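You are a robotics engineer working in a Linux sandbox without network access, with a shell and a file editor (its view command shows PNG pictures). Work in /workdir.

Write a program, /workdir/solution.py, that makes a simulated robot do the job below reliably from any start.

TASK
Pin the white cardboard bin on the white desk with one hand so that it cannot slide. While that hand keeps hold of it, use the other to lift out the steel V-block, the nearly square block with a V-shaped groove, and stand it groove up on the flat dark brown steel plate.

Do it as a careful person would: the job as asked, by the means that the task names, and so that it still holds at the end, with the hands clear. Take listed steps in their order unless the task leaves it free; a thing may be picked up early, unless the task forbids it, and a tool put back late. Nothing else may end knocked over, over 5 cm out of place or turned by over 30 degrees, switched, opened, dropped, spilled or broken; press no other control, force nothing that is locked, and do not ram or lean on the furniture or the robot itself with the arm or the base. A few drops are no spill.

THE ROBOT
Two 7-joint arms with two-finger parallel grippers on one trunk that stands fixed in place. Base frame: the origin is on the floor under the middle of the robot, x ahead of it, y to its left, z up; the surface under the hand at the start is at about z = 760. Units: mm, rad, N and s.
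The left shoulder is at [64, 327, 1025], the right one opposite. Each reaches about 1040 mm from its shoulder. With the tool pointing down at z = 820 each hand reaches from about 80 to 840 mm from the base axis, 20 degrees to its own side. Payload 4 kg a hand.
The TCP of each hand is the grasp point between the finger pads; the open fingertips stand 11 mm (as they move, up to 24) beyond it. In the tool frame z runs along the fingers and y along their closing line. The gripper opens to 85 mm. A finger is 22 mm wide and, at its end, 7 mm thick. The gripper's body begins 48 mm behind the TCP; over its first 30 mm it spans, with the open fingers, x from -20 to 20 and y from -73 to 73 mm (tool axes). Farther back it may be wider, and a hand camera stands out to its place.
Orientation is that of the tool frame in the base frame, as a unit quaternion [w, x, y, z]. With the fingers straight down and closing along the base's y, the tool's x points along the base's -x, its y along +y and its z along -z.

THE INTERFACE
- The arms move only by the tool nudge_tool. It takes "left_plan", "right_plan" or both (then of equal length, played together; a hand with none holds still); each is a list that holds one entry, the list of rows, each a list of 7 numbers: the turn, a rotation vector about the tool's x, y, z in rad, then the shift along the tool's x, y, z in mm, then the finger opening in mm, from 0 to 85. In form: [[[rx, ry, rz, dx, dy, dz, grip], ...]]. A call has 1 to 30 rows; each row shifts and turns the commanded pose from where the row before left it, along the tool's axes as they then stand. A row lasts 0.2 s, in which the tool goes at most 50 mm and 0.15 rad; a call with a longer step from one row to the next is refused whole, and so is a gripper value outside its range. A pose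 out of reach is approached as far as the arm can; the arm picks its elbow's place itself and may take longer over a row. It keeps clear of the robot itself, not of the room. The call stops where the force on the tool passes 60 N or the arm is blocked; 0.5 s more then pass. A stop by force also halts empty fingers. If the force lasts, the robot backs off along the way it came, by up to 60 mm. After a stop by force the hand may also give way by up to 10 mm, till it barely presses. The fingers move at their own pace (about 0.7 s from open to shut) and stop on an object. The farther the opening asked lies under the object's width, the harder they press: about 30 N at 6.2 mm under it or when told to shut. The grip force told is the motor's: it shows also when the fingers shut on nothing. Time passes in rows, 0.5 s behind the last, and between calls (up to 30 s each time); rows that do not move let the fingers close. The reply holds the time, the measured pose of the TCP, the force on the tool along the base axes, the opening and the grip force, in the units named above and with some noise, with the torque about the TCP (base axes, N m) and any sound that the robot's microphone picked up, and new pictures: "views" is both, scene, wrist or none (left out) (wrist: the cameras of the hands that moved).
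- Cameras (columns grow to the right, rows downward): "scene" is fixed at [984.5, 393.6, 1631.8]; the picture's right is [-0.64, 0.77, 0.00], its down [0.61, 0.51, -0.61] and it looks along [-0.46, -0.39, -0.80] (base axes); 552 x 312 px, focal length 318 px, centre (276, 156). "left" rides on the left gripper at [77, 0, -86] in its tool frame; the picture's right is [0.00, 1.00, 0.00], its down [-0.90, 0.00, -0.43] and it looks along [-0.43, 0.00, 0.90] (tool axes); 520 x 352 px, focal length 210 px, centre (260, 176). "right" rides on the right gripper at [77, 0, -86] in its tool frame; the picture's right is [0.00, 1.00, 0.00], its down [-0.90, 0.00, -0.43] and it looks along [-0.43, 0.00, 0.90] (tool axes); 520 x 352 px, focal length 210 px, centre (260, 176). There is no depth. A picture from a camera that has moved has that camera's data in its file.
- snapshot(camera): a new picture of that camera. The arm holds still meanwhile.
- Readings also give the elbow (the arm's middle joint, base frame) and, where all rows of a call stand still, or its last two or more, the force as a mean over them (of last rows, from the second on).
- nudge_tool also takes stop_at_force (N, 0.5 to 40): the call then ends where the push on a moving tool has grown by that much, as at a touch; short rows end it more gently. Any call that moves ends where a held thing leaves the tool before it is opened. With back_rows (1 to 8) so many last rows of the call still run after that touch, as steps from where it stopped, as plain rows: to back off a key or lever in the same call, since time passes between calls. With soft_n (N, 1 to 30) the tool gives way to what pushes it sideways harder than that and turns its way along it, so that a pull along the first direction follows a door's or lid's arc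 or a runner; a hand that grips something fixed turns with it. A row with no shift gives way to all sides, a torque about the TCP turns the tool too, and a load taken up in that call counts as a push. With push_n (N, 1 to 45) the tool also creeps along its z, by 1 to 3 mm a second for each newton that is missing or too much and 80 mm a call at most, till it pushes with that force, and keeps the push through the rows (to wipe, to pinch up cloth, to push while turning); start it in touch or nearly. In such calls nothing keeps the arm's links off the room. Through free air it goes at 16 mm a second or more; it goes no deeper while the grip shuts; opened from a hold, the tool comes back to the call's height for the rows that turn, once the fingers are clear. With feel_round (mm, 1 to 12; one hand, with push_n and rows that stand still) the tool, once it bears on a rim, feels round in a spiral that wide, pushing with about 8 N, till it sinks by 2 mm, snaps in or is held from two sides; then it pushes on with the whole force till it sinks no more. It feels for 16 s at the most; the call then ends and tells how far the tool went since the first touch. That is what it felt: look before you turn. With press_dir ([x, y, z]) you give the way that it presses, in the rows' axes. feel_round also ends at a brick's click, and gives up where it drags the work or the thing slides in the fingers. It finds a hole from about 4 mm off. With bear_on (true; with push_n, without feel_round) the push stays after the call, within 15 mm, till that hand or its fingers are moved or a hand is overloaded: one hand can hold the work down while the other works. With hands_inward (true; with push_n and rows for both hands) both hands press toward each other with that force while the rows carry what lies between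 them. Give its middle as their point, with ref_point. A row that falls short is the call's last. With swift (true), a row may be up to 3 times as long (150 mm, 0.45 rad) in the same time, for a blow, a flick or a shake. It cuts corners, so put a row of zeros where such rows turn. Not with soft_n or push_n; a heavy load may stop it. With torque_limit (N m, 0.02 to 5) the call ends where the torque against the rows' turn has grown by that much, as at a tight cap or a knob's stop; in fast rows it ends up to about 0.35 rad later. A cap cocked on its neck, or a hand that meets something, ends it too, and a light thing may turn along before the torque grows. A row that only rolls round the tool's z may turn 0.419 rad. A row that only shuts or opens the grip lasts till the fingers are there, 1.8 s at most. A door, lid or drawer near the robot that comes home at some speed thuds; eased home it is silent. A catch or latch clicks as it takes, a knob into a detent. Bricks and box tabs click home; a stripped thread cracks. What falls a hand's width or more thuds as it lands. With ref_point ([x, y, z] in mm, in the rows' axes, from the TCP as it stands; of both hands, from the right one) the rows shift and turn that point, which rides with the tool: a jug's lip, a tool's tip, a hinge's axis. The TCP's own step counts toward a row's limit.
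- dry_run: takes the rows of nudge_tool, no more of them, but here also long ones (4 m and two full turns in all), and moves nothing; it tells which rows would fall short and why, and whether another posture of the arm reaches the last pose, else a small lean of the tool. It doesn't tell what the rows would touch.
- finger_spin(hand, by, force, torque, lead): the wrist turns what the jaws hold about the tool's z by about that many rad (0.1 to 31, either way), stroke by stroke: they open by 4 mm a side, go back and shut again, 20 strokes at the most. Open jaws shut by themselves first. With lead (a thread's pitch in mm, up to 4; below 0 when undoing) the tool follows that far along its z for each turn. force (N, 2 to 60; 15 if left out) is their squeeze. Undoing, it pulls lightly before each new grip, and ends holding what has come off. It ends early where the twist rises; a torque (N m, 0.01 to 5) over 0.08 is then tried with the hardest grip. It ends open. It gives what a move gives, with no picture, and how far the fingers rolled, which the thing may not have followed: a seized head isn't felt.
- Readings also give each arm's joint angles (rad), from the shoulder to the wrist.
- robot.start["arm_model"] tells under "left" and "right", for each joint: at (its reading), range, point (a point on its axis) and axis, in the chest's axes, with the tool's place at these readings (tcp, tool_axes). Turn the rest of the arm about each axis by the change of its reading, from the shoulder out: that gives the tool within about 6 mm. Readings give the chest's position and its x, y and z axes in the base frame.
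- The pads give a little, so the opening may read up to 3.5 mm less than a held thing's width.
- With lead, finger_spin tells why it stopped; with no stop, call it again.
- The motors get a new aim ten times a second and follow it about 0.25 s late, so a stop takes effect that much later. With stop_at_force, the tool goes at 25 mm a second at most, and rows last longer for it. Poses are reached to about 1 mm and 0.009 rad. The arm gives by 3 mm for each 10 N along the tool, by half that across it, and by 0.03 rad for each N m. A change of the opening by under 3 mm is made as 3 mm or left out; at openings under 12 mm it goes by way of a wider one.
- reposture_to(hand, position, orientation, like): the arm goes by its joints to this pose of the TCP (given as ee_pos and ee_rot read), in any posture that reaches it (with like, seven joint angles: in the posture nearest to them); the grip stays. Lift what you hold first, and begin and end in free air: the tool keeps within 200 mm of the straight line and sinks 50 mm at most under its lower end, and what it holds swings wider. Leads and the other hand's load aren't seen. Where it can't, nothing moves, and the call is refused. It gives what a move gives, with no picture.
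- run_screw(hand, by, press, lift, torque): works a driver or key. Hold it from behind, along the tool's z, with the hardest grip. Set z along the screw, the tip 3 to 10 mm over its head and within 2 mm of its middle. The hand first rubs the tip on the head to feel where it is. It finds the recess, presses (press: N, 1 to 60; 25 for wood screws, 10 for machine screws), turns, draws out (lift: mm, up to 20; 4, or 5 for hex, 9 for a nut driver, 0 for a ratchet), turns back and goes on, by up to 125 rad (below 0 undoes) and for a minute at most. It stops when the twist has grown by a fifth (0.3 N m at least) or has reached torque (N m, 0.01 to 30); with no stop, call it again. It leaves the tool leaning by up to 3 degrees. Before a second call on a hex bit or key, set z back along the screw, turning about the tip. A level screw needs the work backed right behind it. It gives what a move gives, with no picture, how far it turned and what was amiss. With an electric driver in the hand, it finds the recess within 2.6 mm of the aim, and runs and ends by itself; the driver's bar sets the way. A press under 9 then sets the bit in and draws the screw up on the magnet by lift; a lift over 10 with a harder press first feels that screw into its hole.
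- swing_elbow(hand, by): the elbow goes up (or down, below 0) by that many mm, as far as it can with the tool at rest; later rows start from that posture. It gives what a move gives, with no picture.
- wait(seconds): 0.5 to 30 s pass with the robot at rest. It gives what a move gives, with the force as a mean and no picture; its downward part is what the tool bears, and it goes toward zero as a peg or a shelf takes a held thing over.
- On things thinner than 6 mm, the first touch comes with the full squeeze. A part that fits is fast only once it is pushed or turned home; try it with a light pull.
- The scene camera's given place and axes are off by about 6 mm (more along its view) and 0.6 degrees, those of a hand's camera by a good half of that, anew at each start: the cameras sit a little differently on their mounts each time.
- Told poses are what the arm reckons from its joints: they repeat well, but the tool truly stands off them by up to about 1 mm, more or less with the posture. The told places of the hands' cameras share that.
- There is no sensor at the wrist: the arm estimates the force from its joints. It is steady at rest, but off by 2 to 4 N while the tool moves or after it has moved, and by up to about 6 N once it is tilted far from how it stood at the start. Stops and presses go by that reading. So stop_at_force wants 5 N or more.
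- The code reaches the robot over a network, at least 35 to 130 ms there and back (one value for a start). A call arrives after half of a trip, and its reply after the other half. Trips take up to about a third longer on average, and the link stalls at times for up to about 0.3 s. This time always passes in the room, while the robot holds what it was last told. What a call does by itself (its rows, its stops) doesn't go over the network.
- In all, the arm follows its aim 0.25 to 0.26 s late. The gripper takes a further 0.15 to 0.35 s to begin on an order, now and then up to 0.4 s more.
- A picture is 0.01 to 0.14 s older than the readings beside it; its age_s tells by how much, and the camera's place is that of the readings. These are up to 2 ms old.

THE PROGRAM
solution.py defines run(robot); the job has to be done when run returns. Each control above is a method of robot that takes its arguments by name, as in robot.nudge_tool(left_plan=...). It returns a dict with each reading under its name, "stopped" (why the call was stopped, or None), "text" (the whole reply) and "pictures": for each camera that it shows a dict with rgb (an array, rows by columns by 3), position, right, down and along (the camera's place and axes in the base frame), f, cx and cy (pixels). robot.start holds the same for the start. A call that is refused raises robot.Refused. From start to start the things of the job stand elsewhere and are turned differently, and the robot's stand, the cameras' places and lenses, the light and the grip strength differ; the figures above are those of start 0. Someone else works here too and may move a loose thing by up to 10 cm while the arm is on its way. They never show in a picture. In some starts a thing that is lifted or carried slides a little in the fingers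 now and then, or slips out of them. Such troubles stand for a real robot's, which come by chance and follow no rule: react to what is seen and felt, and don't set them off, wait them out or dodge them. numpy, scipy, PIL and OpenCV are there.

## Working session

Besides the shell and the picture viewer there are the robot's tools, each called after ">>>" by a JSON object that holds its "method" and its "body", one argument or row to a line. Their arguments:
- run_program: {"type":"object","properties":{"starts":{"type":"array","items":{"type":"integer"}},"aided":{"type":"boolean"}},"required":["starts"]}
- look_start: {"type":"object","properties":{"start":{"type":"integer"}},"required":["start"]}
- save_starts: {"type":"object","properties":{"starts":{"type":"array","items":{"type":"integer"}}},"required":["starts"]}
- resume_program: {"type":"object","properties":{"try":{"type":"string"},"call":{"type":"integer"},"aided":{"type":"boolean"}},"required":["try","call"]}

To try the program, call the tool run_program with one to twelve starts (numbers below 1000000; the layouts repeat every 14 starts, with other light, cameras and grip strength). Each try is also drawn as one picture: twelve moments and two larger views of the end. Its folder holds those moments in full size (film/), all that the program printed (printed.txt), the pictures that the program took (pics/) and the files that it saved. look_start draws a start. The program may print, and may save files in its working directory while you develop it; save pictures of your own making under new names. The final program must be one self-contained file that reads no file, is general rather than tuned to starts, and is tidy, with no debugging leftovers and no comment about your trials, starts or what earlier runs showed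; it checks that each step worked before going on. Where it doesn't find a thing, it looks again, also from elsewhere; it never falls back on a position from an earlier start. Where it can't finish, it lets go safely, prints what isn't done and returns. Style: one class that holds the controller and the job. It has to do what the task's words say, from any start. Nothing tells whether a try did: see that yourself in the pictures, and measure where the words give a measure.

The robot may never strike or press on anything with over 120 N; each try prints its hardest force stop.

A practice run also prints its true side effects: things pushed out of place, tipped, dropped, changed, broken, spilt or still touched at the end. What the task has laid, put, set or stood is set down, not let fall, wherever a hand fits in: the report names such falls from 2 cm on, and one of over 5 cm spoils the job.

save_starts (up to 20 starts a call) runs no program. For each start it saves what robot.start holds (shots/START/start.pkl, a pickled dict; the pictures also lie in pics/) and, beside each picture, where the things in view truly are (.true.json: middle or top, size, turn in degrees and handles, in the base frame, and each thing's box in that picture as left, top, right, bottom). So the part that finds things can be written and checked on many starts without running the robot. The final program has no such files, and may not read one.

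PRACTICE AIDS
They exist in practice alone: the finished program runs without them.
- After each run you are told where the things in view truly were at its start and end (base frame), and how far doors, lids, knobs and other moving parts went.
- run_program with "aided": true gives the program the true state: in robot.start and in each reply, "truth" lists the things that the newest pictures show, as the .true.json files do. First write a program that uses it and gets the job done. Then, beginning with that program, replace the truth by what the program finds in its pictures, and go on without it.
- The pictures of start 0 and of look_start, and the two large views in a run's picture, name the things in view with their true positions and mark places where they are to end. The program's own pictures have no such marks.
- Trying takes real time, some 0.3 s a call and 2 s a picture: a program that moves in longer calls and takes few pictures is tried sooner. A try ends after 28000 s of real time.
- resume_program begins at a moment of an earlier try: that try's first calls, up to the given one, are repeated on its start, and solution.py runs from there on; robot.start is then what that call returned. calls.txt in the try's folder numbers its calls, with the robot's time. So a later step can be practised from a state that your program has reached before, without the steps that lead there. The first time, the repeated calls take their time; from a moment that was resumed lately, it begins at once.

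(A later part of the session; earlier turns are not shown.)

View /workdir/v/scenes0.png

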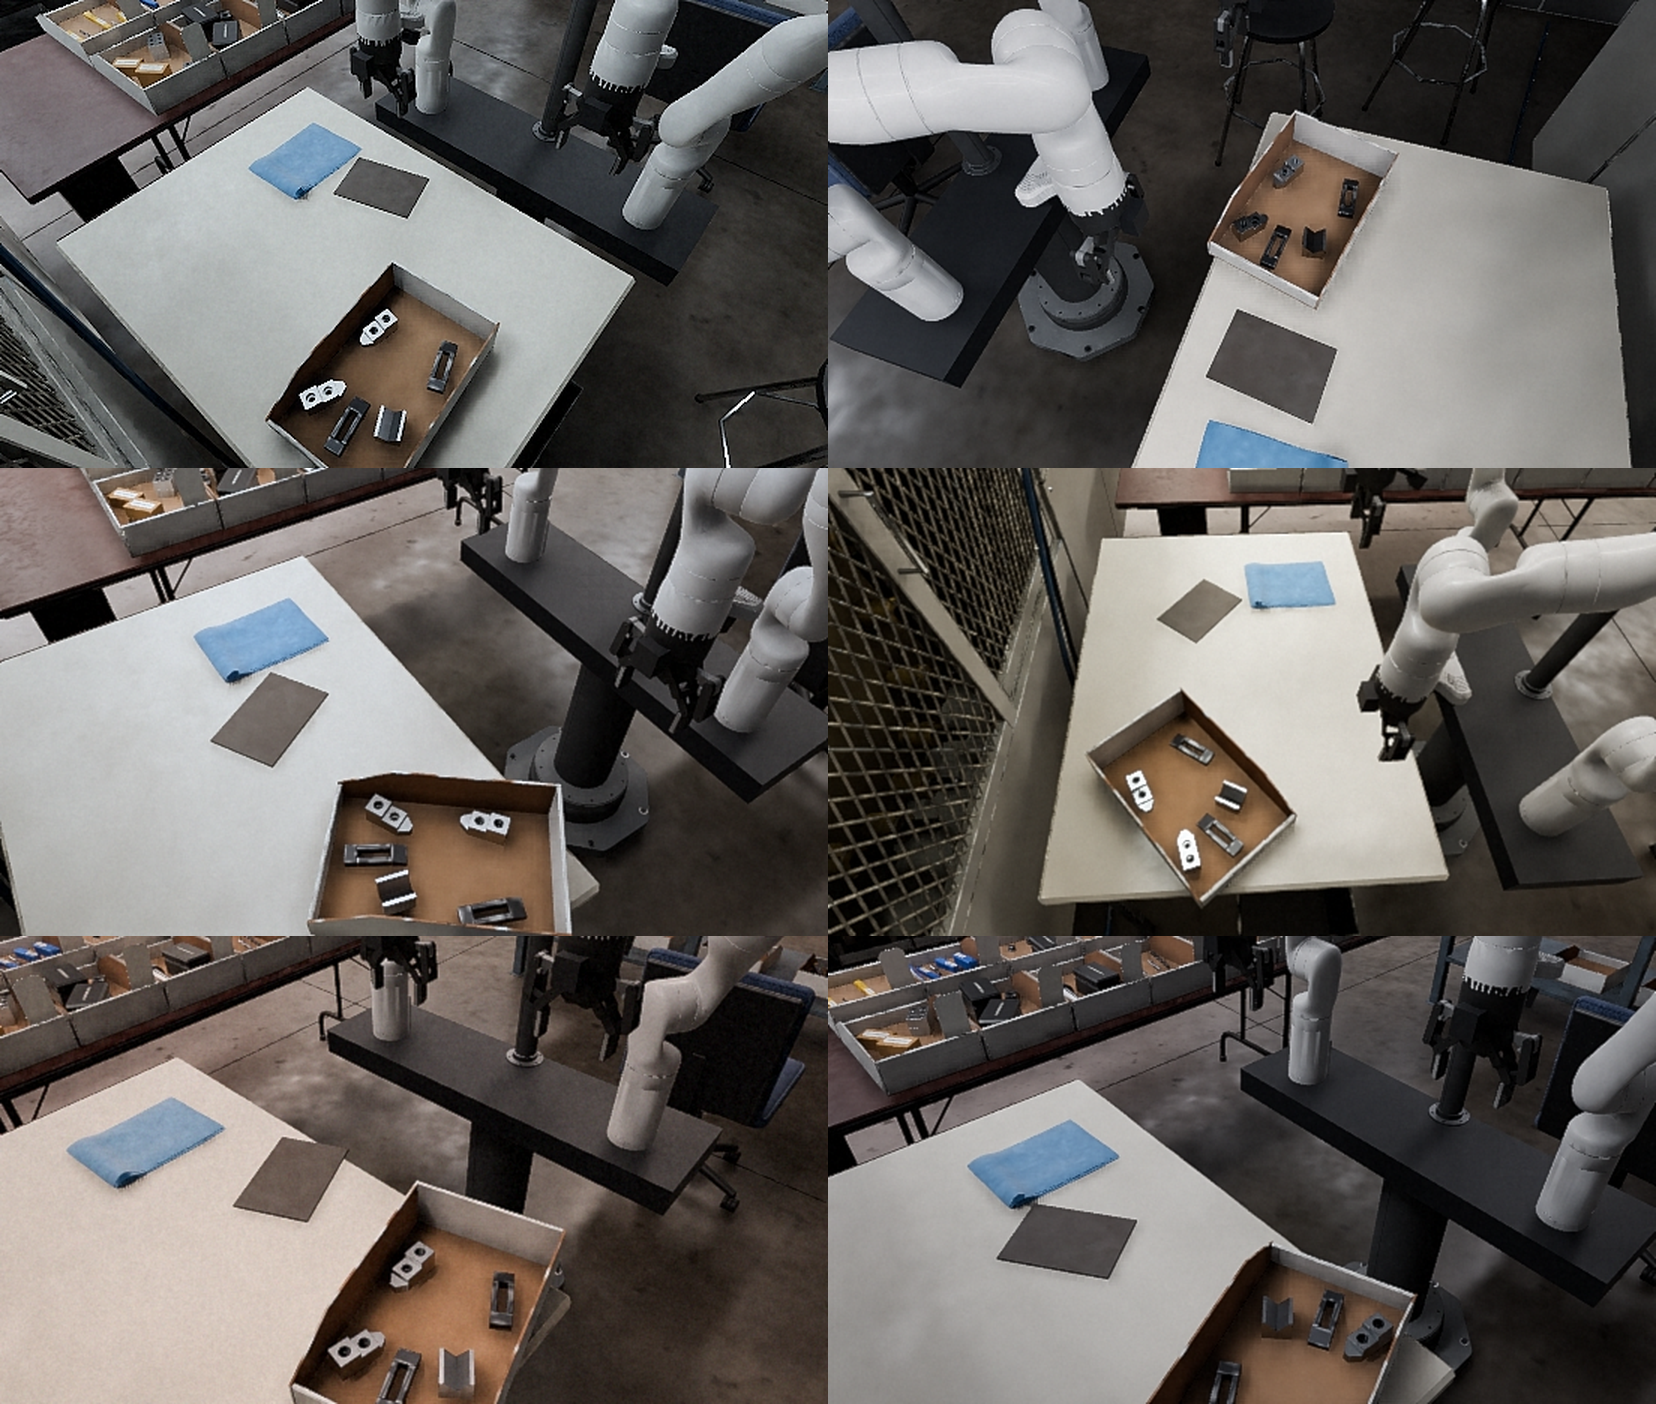

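View /workdir/v/scenes1.png

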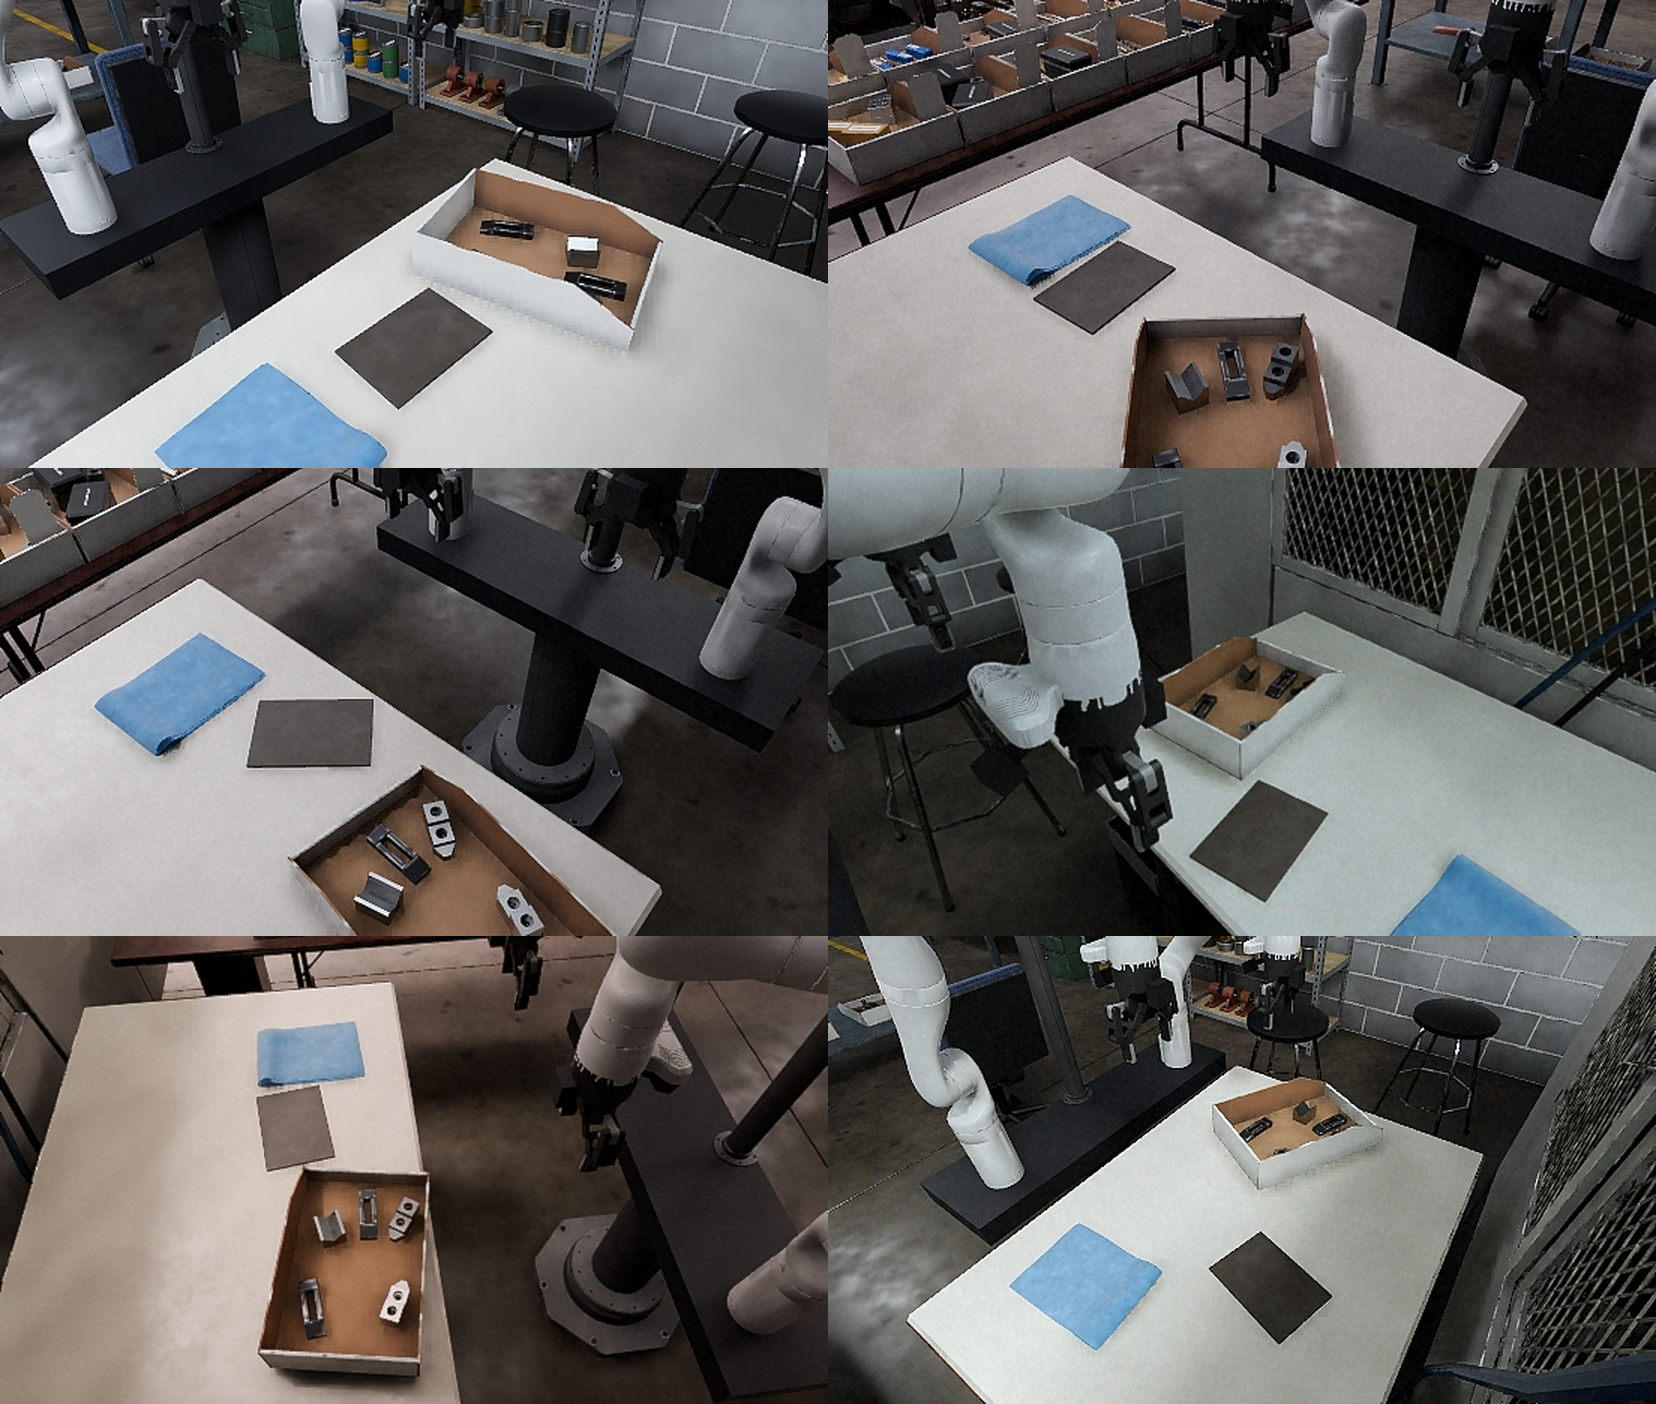

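View /workdir/v/scenes2.png

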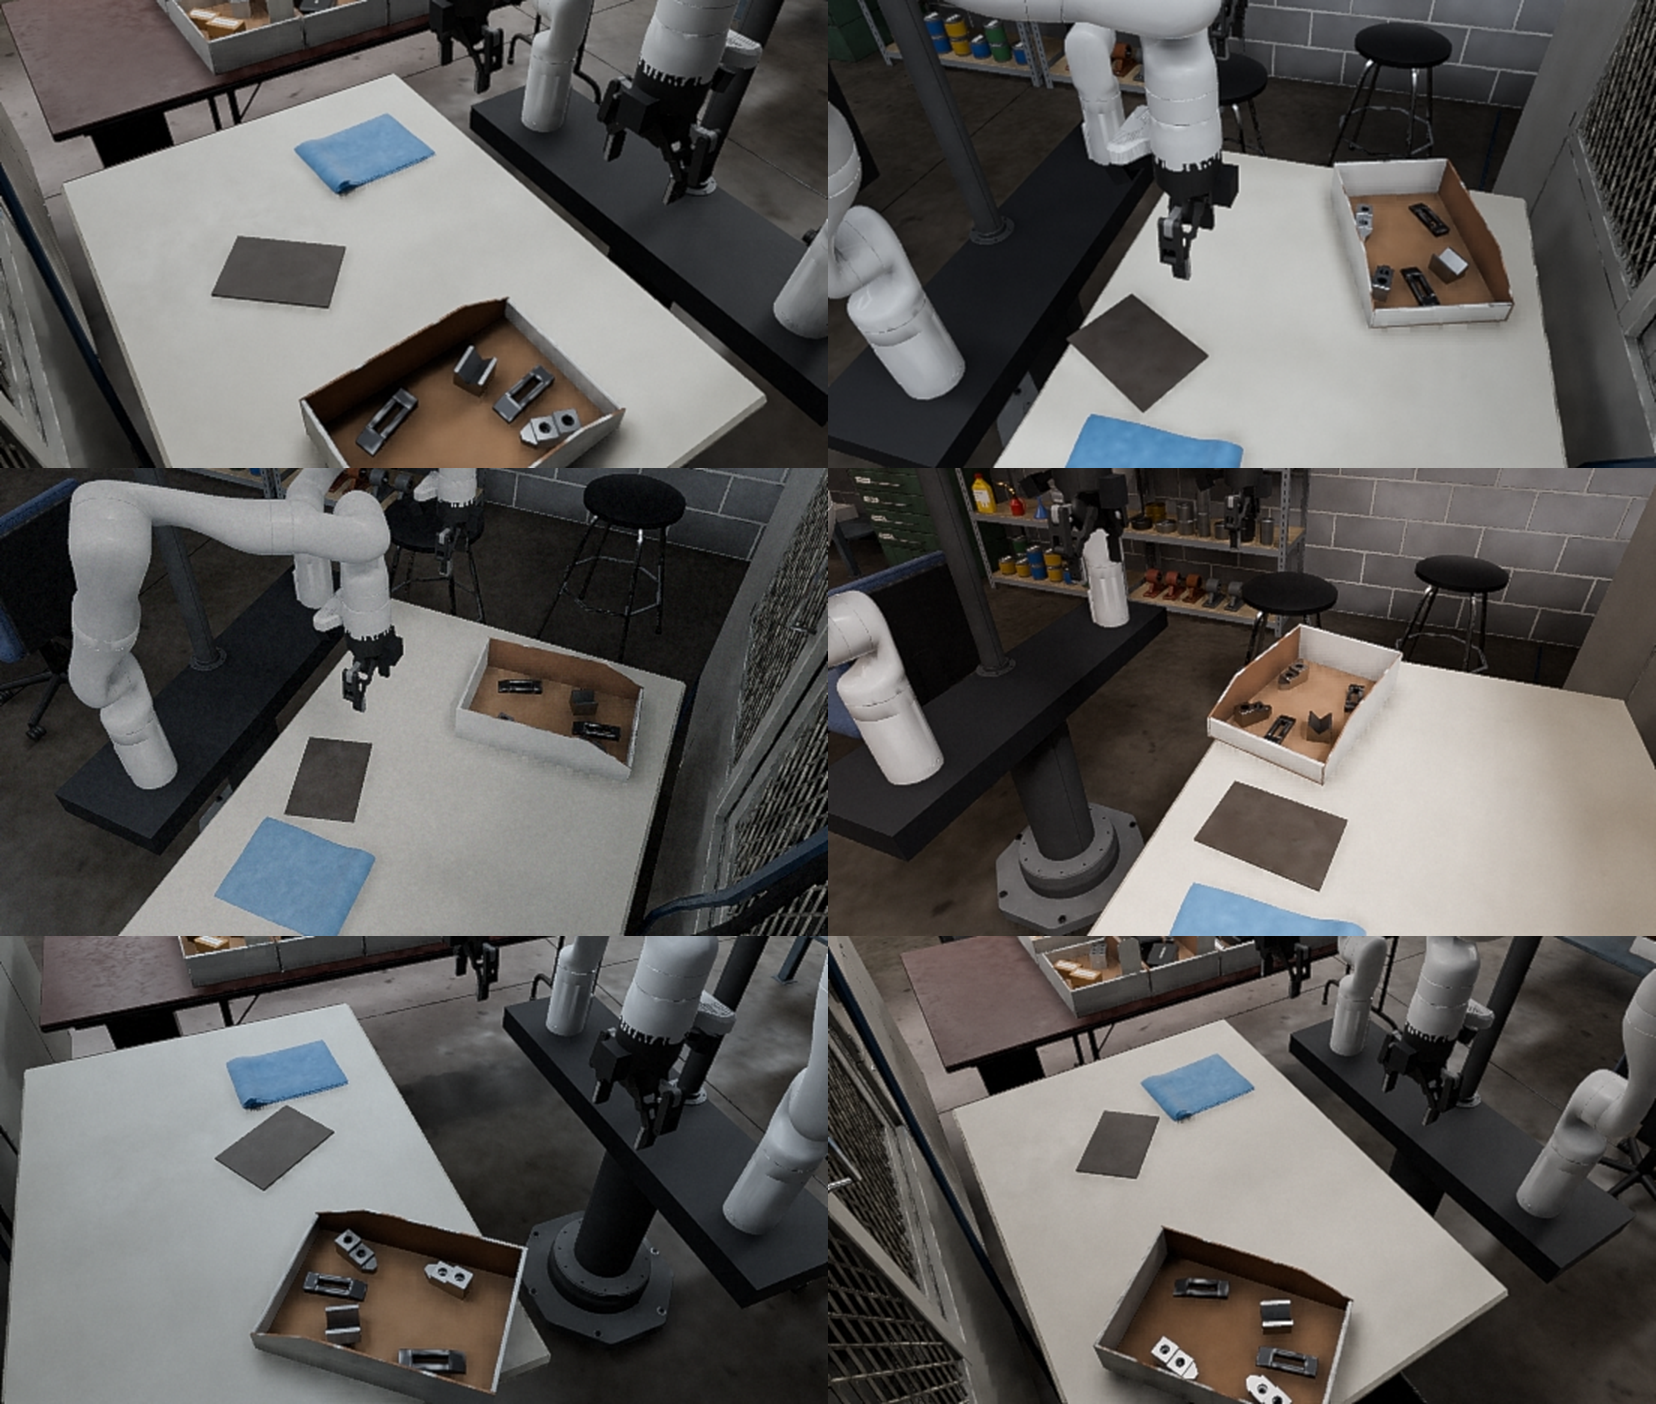

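```bash
cd /workdir; python3 -c "
import json,pickle,glob
for s in range(20):
    d=pickle.load(open(f'shots/{s}/start.pkl','rb'))
    T={}
    for f in glob.glob(f'shots/{s}/pics/*.true.json'):
        for t in json.load(open(f))['things']: T[t['name']]=t
    print('---',s,d['left_ee_pos'],d['right_ee_pos'],d['chest position'],d['pictures']['scene']['position'],d['pictures']['scene']['f'],d['pictures']['left']['f'])
    for n,t in T.items():
        print('   ',n,t['centre'],t.get('size'),t.get('yaw'),t.get('tilt'),t.get('foot_top_z'))
"; python3 -c "import cv2,scipy,numpy;print(cv2.__version__,scipy.__version__,numpy.__version__)"; python3 -m pip list 2>/dev/null; which gcc g++
```

```text
--- 0 [392.0, 242.3, 1124.8] [433.4, -153.7, 1053.9] [0.1, 0.1, 1024.8] [ 984.5  393.6 1631.8] 318.4 209.5
    lot bin [771.0, 147.0, 805.0] [243.0, 365.0, 90.0] 95.0 0 [760.0, 850.0]
    vee block [829.0, 206.0, 781.0] [50.0, 44.0, 36.0] 29.0 0 [763.0, 799.0]
    steel plate [413.0, -201.0, 763.0] [200.0, 140.0, 6.0] 107.0 0 [760.0, 766.0]
    shop towel [466.0, -416.0, 764.0] None None None None
    chuck jaw [711.0, 65.0, 781.0] [78.0, 32.0, 36.0] -9.0 0 [763.0, 799.0]
--- 1 [506.3, 196.9, 1050.9] [483.4, -248.8, 1035.3] [0.0, -0.0, 1024.7] [ 752.5 -519.8 1636.5] 322.6 209.5
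    lot bin [698.0, 69.0, 805.0] [243.0, 365.0, 90.0] -13.0 0 [760.0, 850.0]
    vee block [737.0, -5.0, 781.0] [50.0, 44.0, 36.0] -80.0 0 [763.0, 799.0]
    steel plate [723.0, -259.0, 763.0] [200.0, 140.0, 6.0] -6.0 0 [760.0, 766.0]
    chuck jaw [604.0, 1.0, 781.0] [78.0, 32.0, 36.0] 52.0 0 [763.0, 799.0]
    strap clamp [781.0, 135.0, 771.0] [100.0, 32.0, 16.0] 93.0 0 [763.0, 779.0]
    shop towel [766.0, -466.0, 764.0] None None None None
--- 2 [485.7, 366.2, 1074.1] [451.8, -83.1, 1104.8] [-0.2, 0.1, 1024.7] [1023.9  642.9 1666.7] 405.8 209.5
    lot bin [751.0, 289.0, 805.0] [243.0, 365.0, 90.0] 51.0 0 [760.0, 850.0]
    vee block [834.0, 292.0, 781.0] [50.0, 44.0, 36.0] -15.0 0 [763.0, 799.0]
    steel plate [843.0, -150.0, 763.0] [200.0, 140.0, 6.0] -148.0 0 [760.0, 766.0]
    chuck jaw [651.0, 271.0, 781.0] [78.0, 32.0, 36.0] -53.0 0 [763.0, 799.0]
    strap clamp [727.0, 393.0, 771.0] [100.0, 32.0, 16.0] 158.0 0 [763.0, 779.0]
--- 3 [469.8, 272.5, 1029.5] [440.2, -131.3, 1118.6] [0.1, -0.0, 1025.0] [ 724.6  642.8 1687.9] 309.9 209.5
    lot bin [794.0, 258.0, 805.0] [243.0, 365.0, 90.0] -142.0 0 [760.0, 850.0]
    vee block [713.0, 273.0, 781.0] [50.0, 44.0, 36.0] 152.0 0 [763.0, 799.0]
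    steel plate [772.0, -282.0, 763.0] [200.0, 140.0, 6.0] 50.0 0 [760.0, 766.0]
    strap clamp [794.0, 151.0, 771.0] [100.0, 32.0, 16.0] -35.0 0 [763.0, 779.0]
    chuck jaw [799.0, 374.0, 781.0] [78.0, 32.0, 36.0] -77.0 0 [763.0, 799.0]
    shop towel [516.0, -366.0, 764.0] None None None None
--- 4 [428.8, 334.9, 1118.6] [376.0, -11.7, 1061.3] [0.1, 0.0, 1024.7] [1078.2  633.3 1503. ] 401.9 209.5
    lot bin [681.0, 333.0, 805.0] [243.0, 365.0, 90.0] 105.0 0 [760.0, 850.0]
    vee block [728.0, 401.0, 781.0] [50.0, 44.0, 36.0] 38.0 0 [763.0, 799.0]
    steel plate [603.0, -70.0, 763.0] [200.0, 140.0, 6.0] 25.0 0 [760.0, 766.0]
    strap clamp [583.0, 375.0, 771.0] [100.0, 32.0, 16.0] -149.0 0 [763.0, 779.0]
    chuck jaw [636.0, 242.0, 781.0] [78.0, 32.0, 36.0] 1.0 0 [763.0, 799.0]
--- 5 [387.4, 247.4, 1119.5] [428.5, -167.2, 1115.5] [0.2, -0.1, 1024.8] [1086.8  598.5 1575.3] 428.6 209.5
    lot bin [684.0, 247.0, 805.0] [243.0, 365.0, 90.0] -69.0 0 [760.0, 850.0]
    vee block [645.0, 174.0, 781.0] [50.0, 44.0, 36.0] -135.0 0 [763.0, 799.0]
    steel plate [791.0, -195.0, 763.0] [200.0, 140.0, 6.0] 126.0 0 [760.0, 766.0]
    chuck jaw [575.0, 286.0, 781.0] [78.0, 32.0, 36.0] -4.0 0 [763.0, 799.0]
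    strap clamp [585.0, 219.0, 771.0] [100.0, 32.0, 16.0] 28.0 0 [763.0, 779.0]
--- 6 [476.3, 261.2, 1034.9] [414.3, -199.8, 1096.4] [0.0, 0.1, 1024.8] [1149.3 -587.1 1382.1] 366.1 209.5
    lot bin [835.0, 110.0, 805.0] [243.0, 365.0, 90.0] 101.0 0 [760.0, 850.0]
    vee block [886.0, 175.0, 781.0] [50.0, 44.0, 36.0] 35.0 0 [763.0, 799.0]
    steel plate [787.0, -164.0, 763.0] [200.0, 140.0, 6.0] 85.0 0 [760.0, 766.0]
    strap clamp [740.0, 158.0, 771.0] [100.0, 32.0, 16.0] -152.0 0 [763.0, 779.0]
--- 7 [429.8, 162.9, 1102.0] [495.5, -223.1, 1051.9] [-0.1, 0.2, 1024.8] [1267.9  431.7 1466.7] 428.6 209.5
    lot bin [879.0, 71.0, 805.0] [243.0, 365.0, 90.0] -46.0 0 [760.0, 850.0]
    vee block [871.0, -12.0, 781.0] [50.0, 44.0, 36.0] -113.0 0 [763.0, 799.0]
    steel plate [789.0, -287.0, 763.0] [200.0, 140.0, 6.0] 5.0 0 [760.0, 766.0]
--- 8 [409.8, 208.9, 1129.4] [450.2, -92.4, 1065.8] [0.0, 0.2, 1024.7] [1068.9  446.2 1624.8] 428.6 209.5
    lot bin [788.0, 234.0, 805.0] [243.0, 365.0, 90.0] -10.0 0 [760.0, 850.0]
    vee block [831.0, 163.0, 781.0] [50.0, 44.0, 36.0] -76.0 0 [763.0, 799.0]
    steel plate [684.0, -125.0, 763.0] [200.0, 140.0, 6.0] 131.0 0 [760.0, 766.0]
--- 9 [401.0, 225.6, 1116.9] [430.2, -162.6, 1080.5] [-0.1, -0.2, 1024.7] [ 298.  -481.8 1439.5] 351.6 209.5
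    lot bin [907.0, 170.0, 805.0] [243.0, 365.0, 90.0] 99.0 0 [760.0, 850.0]
    vee block [960.0, 233.0, 781.0] [50.0, 44.0, 36.0] 33.0 0 [763.0, 799.0]
    steel plate [689.0, -91.0, 763.0] [200.0, 140.0, 6.0] -166.0 0 [760.0, 766.0]
--- 10 [424.8, 175.2, 1105.3] [438.8, -137.6, 1100.7] [-0.1, -0.0, 1024.6] [ 686.1  575.  1684.3] 368.0 209.5
    lot bin [746.0, 174.0, 805.0] [243.0, 365.0, 90.0] -10.0 0 [760.0, 850.0]
    vee block [788.0, 102.0, 781.0] [50.0, 44.0, 36.0] -77.0 0 [763.0, 799.0]
    steel plate [856.0, -160.0, 763.0] [200.0, 140.0, 6.0] 98.0 0 [760.0, 766.0]
    chuck jaw [683.0, 253.0, 781.0] [78.0, 32.0, 36.0] -115.0 0 [763.0, 799.0]
--- 11 [488.8, 238.3, 1043.1] [439.6, -134.5, 1121.6] [0.0, -0.3, 1024.7] [ 964.5 -624.4 1506.5] 286.4 209.5
    lot bin [594.0, 183.0, 805.0] [243.0, 365.0, 90.0] 152.0 0 [760.0, 850.0]
    vee block [575.0, 264.0, 781.0] [50.0, 44.0, 36.0] 86.0 0 [763.0, 799.0]
    steel plate [765.0, -227.0, 763.0] [200.0, 140.0, 6.0] 165.0 0 [760.0, 766.0]
    strap clamp [651.0, 269.0, 771.0] [100.0, 32.0, 16.0] -110.0 0 [763.0, 779.0]
    chuck jaw [702.0, 225.0, 781.0] [78.0, 32.0, 36.0] -143.0 0 [763.0, 799.0]
--- 12 [419.9, 188.0, 1110.8] [437.0, -143.2, 1081.5] [0.0, 0.1, 1024.8] [ 963.5  536.  1595.9] 428.6 209.5
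    lot bin [661.0, 201.0, 805.0] [243.0, 365.0, 90.0] -87.0 0 [760.0, 850.0]
    vee block [601.0, 144.0, 781.0] [50.0, 44.0, 36.0] -154.0 0 [763.0, 799.0]
    steel plate [754.0, -208.0, 763.0] [200.0, 140.0, 6.0] 140.0 0 [760.0, 766.0]
    strap clamp [558.0, 206.0, 771.0] [100.0, 32.0, 16.0] 10.0 0 [763.0, 779.0]
    chuck jaw [570.0, 273.0, 781.0] [78.0, 32.0, 36.0] -22.0 0 [763.0, 799.0]
    shop towel [466.0, -415.0, 764.0] None None None None
--- 13 [410.8, 207.1, 1121.5] [493.0, -228.3, 1051.7] [0.1, -0.1, 1024.7] [ 686.  -696.8 1526.9] 368.2 209.5
    lot bin [787.0, 153.0, 805.0] [243.0, 365.0, 90.0] 19.0 0 [760.0, 850.0]
    vee block [859.0, 112.0, 781.0] [50.0, 44.0, 36.0] -47.0 0 [763.0, 799.0]
    steel plate [366.0, -205.0, 763.0] [200.0, 140.0, 6.0] 153.0 0 [760.0, 766.0]
    shop towel [466.0, -416.0, 764.0] None None None None
    chuck jaw [693.0, 191.0, 781.0] [78.0, 32.0, 36.0] -85.0 0 [763.0, 799.0]
--- 14 [491.3, 232.8, 1049.4] [513.8, -178.5, 1043.7] [-0.0, -0.1, 1024.7] [ 905.2 -848.9 1817.4] 428.6 209.5
    lot bin [771.0, 147.0, 805.0] [243.0, 365.0, 90.0] 95.0 0 [760.0, 850.0]
    vee block [829.0, 206.0, 781.0] [50.0, 44.0, 36.0] 29.0 0 [763.0, 799.0]
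    steel plate [413.0, -201.0, 763.0] [200.0, 140.0, 6.0] 107.0 0 [760.0, 766.0]
    strap clamp [682.0, 205.0, 771.0] [100.0, 32.0, 16.0] -158.0 0 [763.0, 779.0]
    shop towel [466.0, -416.0, 764.0] None None None None
    chuck jaw [711.0, 65.0, 781.0] [78.0, 32.0, 36.0] -9.0 0 [763.0, 799.0]
--- 15 [503.6, 204.2, 1056.3] [423.7, -178.1, 1116.9] [0.1, 0.1, 1024.8] [ 851.  -750.3 1358.7] 326.4 209.5
    lot bin [698.0, 69.0, 805.0] [243.0, 365.0, 90.0] -13.0 0 [760.0, 850.0]
    vee block [737.0, -4.0, 781.0] [50.0, 44.0, 36.0] -80.0 0 [763.0, 799.0]
    steel plate [723.0, -259.0, 763.0] [200.0, 140.0, 6.0] -6.0 0 [760.0, 766.0]
    chuck jaw [604.0, 1.0, 781.0] [78.0, 32.0, 36.0] 52.0 0 [763.0, 799.0]
    strap clamp [781.0, 135.0, 771.0] [100.0, 32.0, 16.0] 93.0 0 [763.0, 779.0]
--- 16 [441.6, 316.5, 1103.6] [441.7, -127.2, 1055.0] [-0.0, 0.0, 1024.8] [ 895.5  753.  1622.9] 402.8 209.5
    lot bin [751.0, 289.0, 805.0] [243.0, 365.0, 90.0] 51.0 0 [760.0, 850.0]
    vee block [834.0, 292.0, 781.0] [50.0, 44.0, 36.0] -15.0 0 [763.0, 799.0]
    steel plate [843.0, -150.0, 763.0] [200.0, 140.0, 6.0] -148.0 0 [760.0, 766.0]
    chuck jaw [651.0, 271.0, 781.0] [78.0, 32.0, 36.0] -53.0 0 [763.0, 799.0]
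    strap clamp [727.0, 393.0, 771.0] [100.0, 32.0, 16.0] 158.0 0 [763.0, 779.0]
--- 17 [418.9, 189.8, 1083.2] [428.6, -165.7, 1125.1] [0.1, -0.2, 1024.8] [1002.5  611.  1659.7] 358.7 209.5
    lot bin [794.0, 258.0, 805.0] [243.0, 365.0, 90.0] -142.0 0 [760.0, 850.0]
    vee block [713.0, 273.0, 781.0] [50.0, 44.0, 36.0] 152.0 0 [763.0, 799.0]
    steel plate [772.0, -282.0, 763.0] [200.0, 140.0, 6.0] 50.0 0 [760.0, 766.0]
    shop towel [516.0, -366.0, 764.0] None None None None
--- 18 [441.7, 439.2, 1091.6] [374.5, -37.5, 1078.5] [0.1, 0.1, 1024.7] [1031.7  531.2 1607.7] 372.2 209.5
    lot bin [681.0, 333.0, 805.0] [243.0, 365.0, 90.0] 105.0 0 [760.0, 850.0]
    vee block [728.0, 401.0, 781.0] [50.0, 44.0, 36.0] 38.0 0 [763.0, 799.0]
    steel plate [603.0, -70.0, 763.0] [200.0, 140.0, 6.0] 25.0 0 [760.0, 766.0]
    strap clamp [583.0, 375.0, 771.0] [100.0, 32.0, 16.0] -149.0 0 [763.0, 779.0]
    chuck jaw [636.0, 242.0, 781.0] [78.0, 32.0, 36.0] 1.0 0 [763.0, 799.0]
--- 19 [452.2, 301.0, 1093.5] [524.5, -141.8, 1032.3] [-0.1, -0.0, 1024.8] [1139.6  334.9 1698.2] 428.6 209.5
    lot bin [684.0, 247.0, 805.0] [243.0, 365.0, 90.0] -69.0 0 [760.0, 850.0]
    vee block [645.0, 174.0, 781.0] [50.0, 44.0, 36.0] -135.0 0 [763.0, 799.0]
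    steel plate [791.0, -195.0, 763.0] [200.0, 140.0, 6.0] 126.0 0 [760.0, 766.0]
    chuck jaw [719.0, 342.0, 781.0] [78.0, 32.0, 36.0] -173.0 0 [763.0, 799.0]
    strap clamp [585.0, 219.0, 771.0] [100.0, 32.0, 16.0] 28.0 0 [763.0, 779.0]
    shop towel [716.0, -416.0, 764.0] None None None None
4.12.0 1.16.1 2.3.5which: no gcc in (/usr/local/sbin:/usr/local/bin:/usr/sbin:/usr/bin:/sbin:/bin)
which: no g++ in (/usr/local/sbin:/usr/local/bin:/usr/sbin:/usr/bin:/sbin:/bin)
```

```bash
cd /workdir; python3 -c "
from PIL import Image
for k,rng in enumerate([range(0,8),range(8,16)]):
    im=Image.new('RGB',(520*4,352*4))
    for j,s in enumerate(rng):
        for i,c in enumerate(['right','left']):
            a=Image.open(f'shots/{s}/pics/000_{c}.png')
            im.paste(a,(((j%2)*2+i)*520,(j//2)*352))
    im.save(f'v/wr{k}.png')
"
python3 -c "
import json,glob,numpy as np
for s in range(20):
    T=[]
    for f in glob.glob(f'shots/{s}/pics/*.true.json'):
        T+=json.load(open(f))['things']
    b=[t for t in T if t['name']=='lot bin'][0]
    a=np.radians(b['yaw']);R=np.array([[np.cos(a),np.sin(a)],[-np.sin(a),np.cos(a)]])
    print(s,sorted({(t['name'],tuple((R@(np.array(t['centre'][:2])-b['centre'][:2])).round().tolist()),(t['yaw']-b['yaw'])%360) for t in T if t['name'] in('vee block','chuck jaw','strap clamp')}))
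"
```

```text
0 [('chuck jaw', (-76.0, 67.0), 256.0), ('vee block', (54.0, -63.0), 294.0)]
1 [('chuck jaw', (-76.0, -87.0), 65.0), ('chuck jaw', (-76.0, 67.0), 256.0), ('strap clamp', (-10.0, -103.0), 97.0), ('strap clamp', (66.0, 83.0), 106.0), ('vee block', (55.0, -63.0), 293.0)]
2 [('chuck jaw', (-77.0, 66.0), 256.0), ('strap clamp', (66.0, 84.0), 107.0), ('vee block', (55.0, -63.0), 294.0)]
3 [('chuck jaw', (-75.0, -88.0), 65.0), ('strap clamp', (-9.0, -103.0), 98.0), ('strap clamp', (66.0, 84.0), 107.0), ('vee block', (55.0, -62.0), 294.0)]
4 [('chuck jaw', (-76.0, 67.0), 256.0), ('strap clamp', (66.0, 84.0), 106.0), ('vee block', (54.0, -63.0), 293.0)]
5 [('chuck jaw', (-75.0, -88.0), 65.0), ('strap clamp', (-9.0, -102.0), 97.0), ('vee block', (54.0, -63.0), 294.0)]
6 [('strap clamp', (65.0, 84.0), 107.0), ('vee block', (54.0, -62.0), 294.0)]
7 [('vee block', (54.0, -63.0), 293.0)]
8 [('vee block', (55.0, -62.0), 294.0)]
9 [('vee block', (54.0, -62.0), 294.0)]
10 [('chuck jaw', (-76.0, -88.0), 65.0), ('chuck jaw', (-76.0, 67.0), 255.0), ('vee block', (54.0, -64.0), 293.0)]
11 [('chuck jaw', (-77.0, 67.0), 256.0), ('chuck jaw', (-76.0, -88.0), 65.0), ('strap clamp', (-10.0, -103.0), 98.0), ('strap clamp', (65.0, 84.0), 107.0), ('vee block', (55.0, -63.0), 294.0)]
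12 [('chuck jaw', (-77.0, -87.0), 65.0), ('strap clamp', (-10.0, -103.0), 97.0), ('vee block', (54.0, -63.0), 293.0)]
13 [('chuck jaw', (-77.0, 67.0), 256.0), ('vee block', (55.0, -62.0), 294.0)]
14 [('chuck jaw', (-76.0, 67.0), 256.0), ('strap clamp', (66.0, 84.0), 107.0), ('vee block', (54.0, -63.0), 294.0)]
15 [('chuck jaw', (-76.0, -87.0), 65.0), ('chuck jaw', (-76.0, 67.0), 256.0), ('strap clamp', (-10.0, -103.0), 97.0), ('strap clamp', (66.0, 83.0), 106.0), ('vee block', (54.0, -62.0), 293.0)]
16 [('chuck jaw', (-77.0, 66.0), 256.0), ('strap clamp', (66.0, 84.0), 107.0), ('vee block', (55.0, -63.0), 294.0)]
17 [('vee block', (55.0, -62.0), 294.0)]
18 [('chuck jaw', (-76.0, 67.0), 256.0), ('strap clamp', (66.0, 84.0), 106.0), ('vee block', (54.0, -63.0), 293.0)]
19 [('chuck jaw', (-76.0, 67.0), 256.0), ('chuck jaw', (-75.0, -88.0), 65.0), ('strap clamp', (-9.0, -102.0), 97.0), ('vee block', (54.0, -63.0), 294.0)]
```

View /workdir/v/wr0.png

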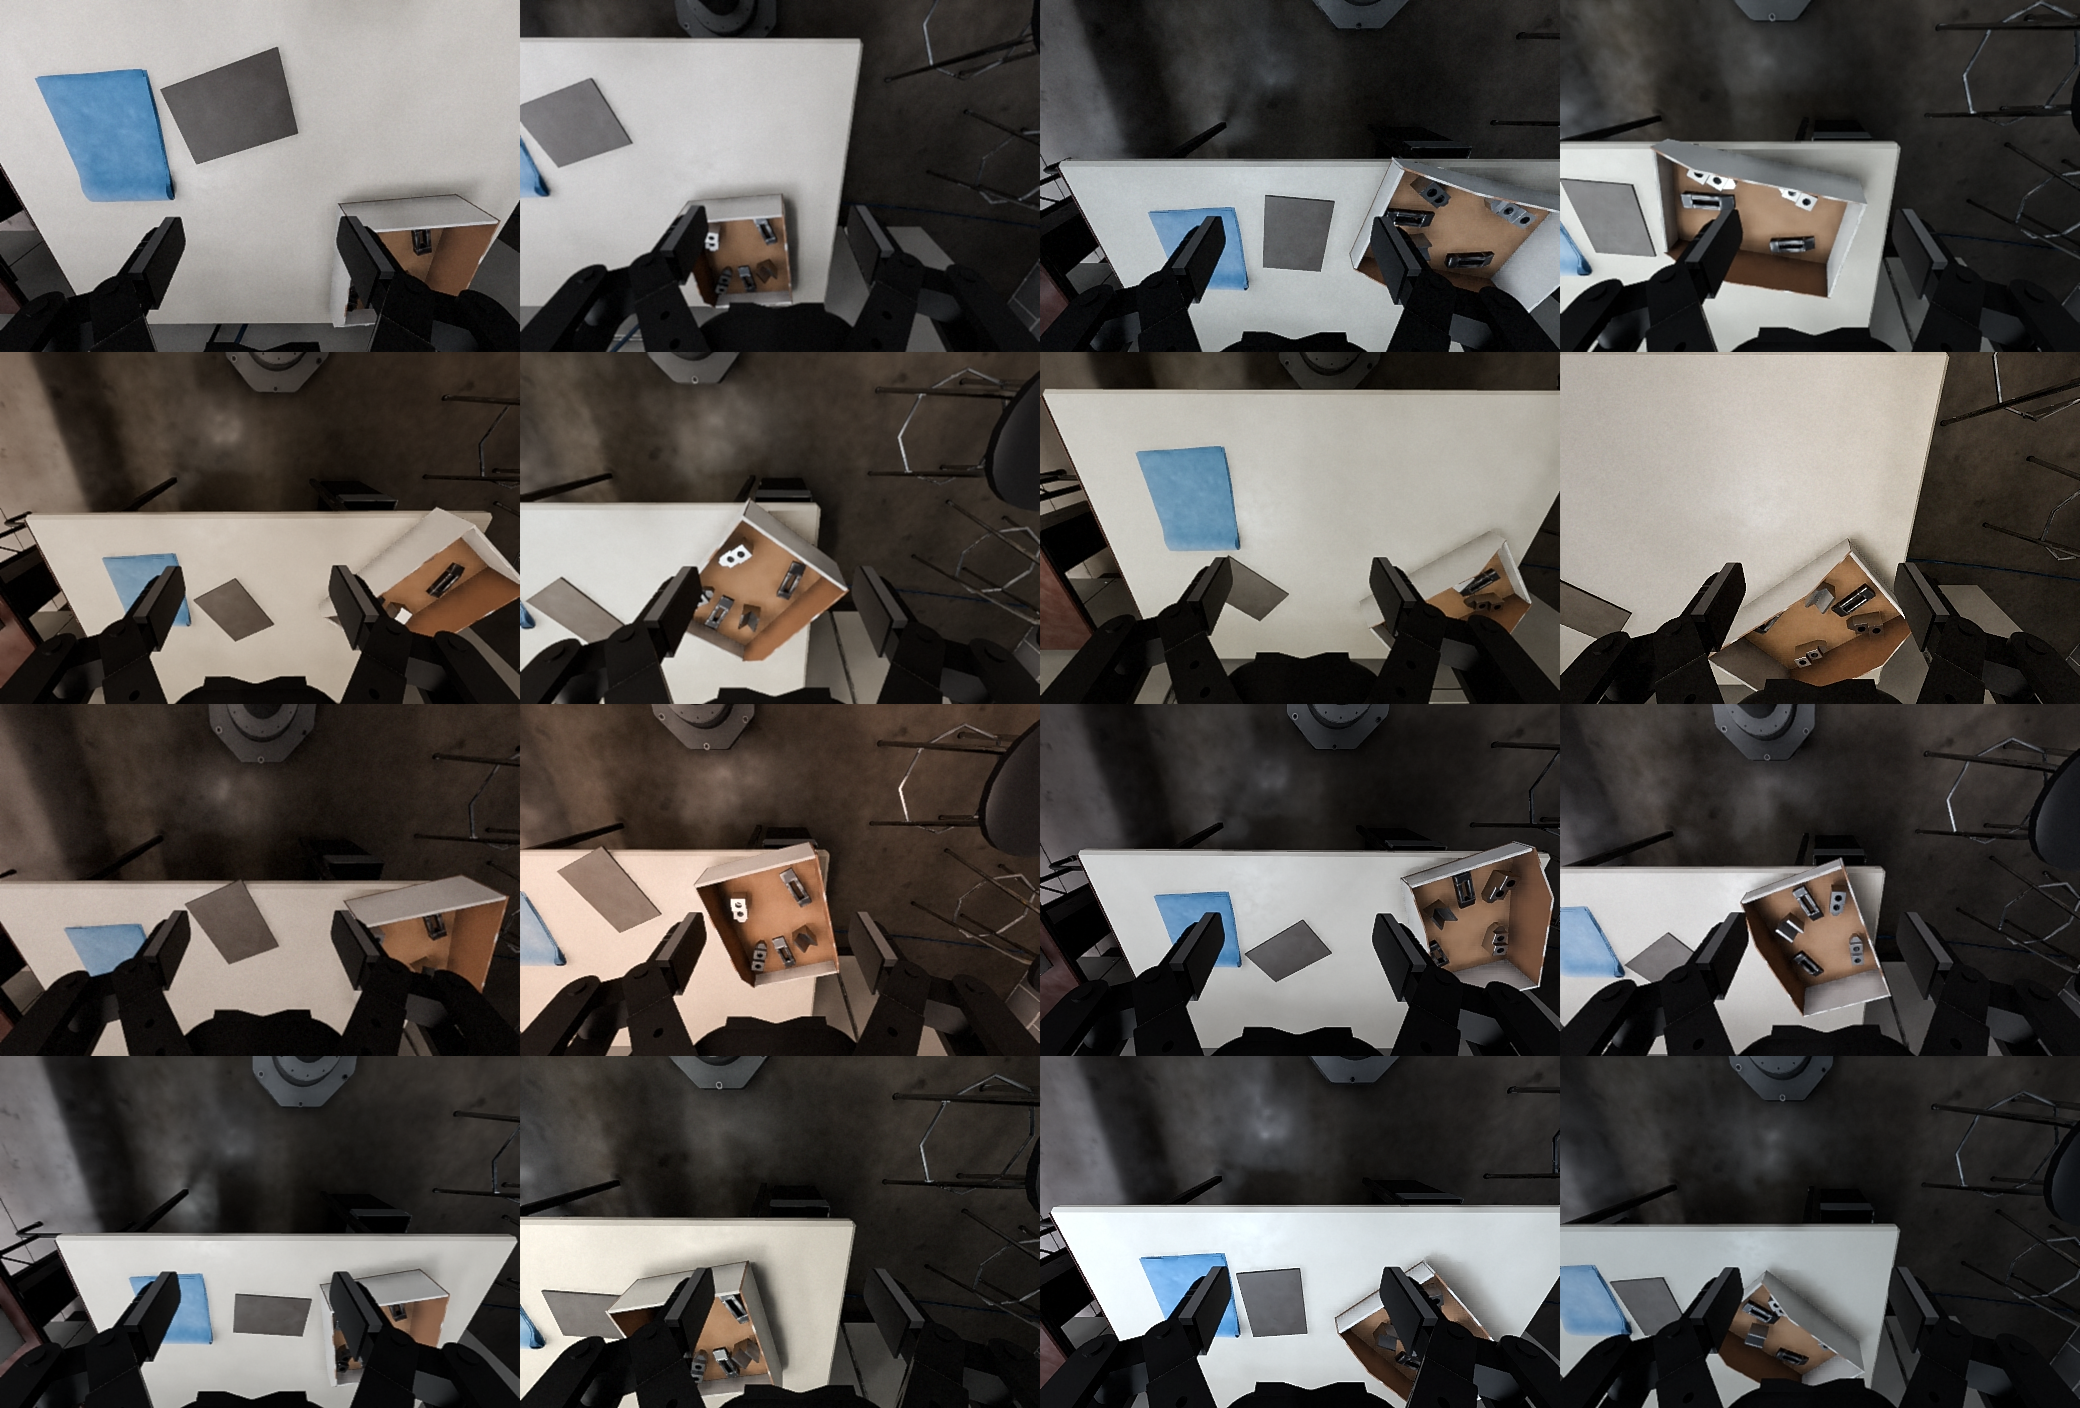

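```bash
cd /workdir; mkdir -p dev; cat > dev/common.py <<'EOF'
import numpy as np, pickle
from scipy.spatial.transform import Rotation as Rot
DOWN=np.diag([-1.,1.,-1.])
def rz(a): return Rot.from_rotvec([0,0,a]).as_matrix()
def ry(a): return Rot.from_rotvec([0,a,0]).as_matrix()
def rx(a): return Rot.from_rotvec([a,0,0]).as_matrix()
def quat(R):
    q=Rot.from_matrix(R).as_quat(); return [float(q[3]),float(q[0]),float(q[1]),float(q[2])]
class X:
    def __init__(s,robot):
        s.r=robot; s.last=robot.start; s.grip={'left':85,'right':85}; s.log=[]
    def pose(s,h):
        q=s.last[h+'_ee_rot']; return np.array(s.last[h+'_ee_pos']),Rot.from_quat([q[1],q[2],q[3],q[0]]).as_matrix()
    def rows(s,h,p,R,step=45,ang=0.14,n=None):
        p0,R0=s.pose(h); rv=Rot.from_matrix(R0.T@R).as_rotvec(); d=np.array(p)-p0
        n=n or int(max(1,np.ceil(np.linalg.norm(d)/step),np.ceil(np.linalg.norm(rv)/ang)))
        out=[];Rc=R0
        for i in range(n):
            out.append([*map(float,rv/n),*map(float,Rc.T@d/n),float(s.grip[h])]); Rc=Rc@Rot.from_rotvec(rv/n).as_matrix()
        return out
    def move(s,h,p,R,views=None,step=45,**k):
        rows=s.rows(h,p,R,step)
        for i in range(0,len(rows),30):
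            kw=dict(k); 
            if views and i+30>=len(rows): kw['views']=views
            s.last=s.r.nudge_tool(**{h+'_plan':[rows[i:i+30]]},**kw)
            if s.last['stopped']: print('STOP',s.last['stopped']); break
        p1,R1=s.pose(h)
        print(h,'err',(p1-p).round(1),round(float(np.linalg.norm(Rot.from_matrix(R1.T@R).as_rotvec())),3),s.last[h+'_joint angles'],s.last[h+'_elbow'],s.last[h+'_ft_force'])
        s.log.append(s.last)
        return s.last
    def snap(s,c):
        r=s.r.snapshot(camera=c); s.log.append(r); return r
    def save(s): pickle.dump(s.log,open('log.pkl','wb'))
EOF
cat dev/common.py > solution.py; cat >> solution.py <<'EOF'
def look_R(eye,target,up):
    al=np.array(target,float)-eye; al/=np.linalg.norm(al)
    r=np.cross(al,up); r/=np.linalg.norm(r); d=np.cross(al,r)
    C=np.c_[r,d,al]; Ct=np.array([[0,1,0],[-.901,0,-.434],[-.434,0,.901]]).T
    R=Rot.from_matrix(C@Ct.T).as_matrix()
    return np.array(eye)-R@[77,0,-86],R
def run(robot):
    x=X(robot)
    print([a for a in dir(robot) if not a.startswith('_')])
    print(robot.start.get('truth'))
    T={t['name']:t for t in robot.start['truth']} if isinstance(robot.start['truth'],list) else {t['name']:t for t in robot.start['truth']['things']}
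    b=np.array(T['lot bin']['centre']); v=np.array(T['vee block']['centre'])
    r=x.move('left',[b[0],b[1],1000],DOWN,'wrist'); print(r['text']); print(r.keys())
    x.move('left',[b[0]+60,b[1],960],DOWN,'wrist')
    x.move('left',[v[0]+20,v[1],900],DOWN,'wrist')
    x.move('left',[v[0],v[1],880],rz(np.radians(T['vee block']['yaw']+180))@DOWN,'wrist')
    x.move('left',[v[0],v[1],880],rz(np.radians(T['vee block']['yaw']+90))@DOWN,'wrist')
    x.grip['left']=0
    r=x.move('left',[b[0],b[1],1050],DOWN,'wrist')
    x.grip['left']=85
    x.move('left',[520,200,950],DOWN,'wrist')
    p,R=look_R([520,-150,1080],[520,200,1000],[0,0,1])
    r=robot.dry_run(right_plan=[x.rows('right',p,R)]); print(r)
    r=robot.dry_run(right_plan=[x.rows('right',[1000,200,800],DOWN,n=3)]); print(r)
    r=robot.dry_run(right_plan=[x.rows('right',[520,200,950],DOWN,n=10)]); print(r)
    try:
        x.last=robot.reposture_to(hand='right',position=p.tolist(),orientation=quat(R)); print(x.last['text'])
    except robot.Refused as e: print('ref',e)
    x.snap('right'); print(x.snap('scene')['text'])
    x.move('left',[520,200,950],rz(np.pi/2)@DOWN); x.snap('right'); x.snap('scene')
    x.grip['left']=0
    x.move('left',[520,200,950],rz(np.pi/2)@DOWN); x.snap('right'); x.snap('scene')
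    x.grip['left']=60
    x.move('left',[520,200,950],rz(np.pi/2)@DOWN); x.snap('right'); x.snap('scene')
    x.save()
EOF
```

```text
(no output)
```

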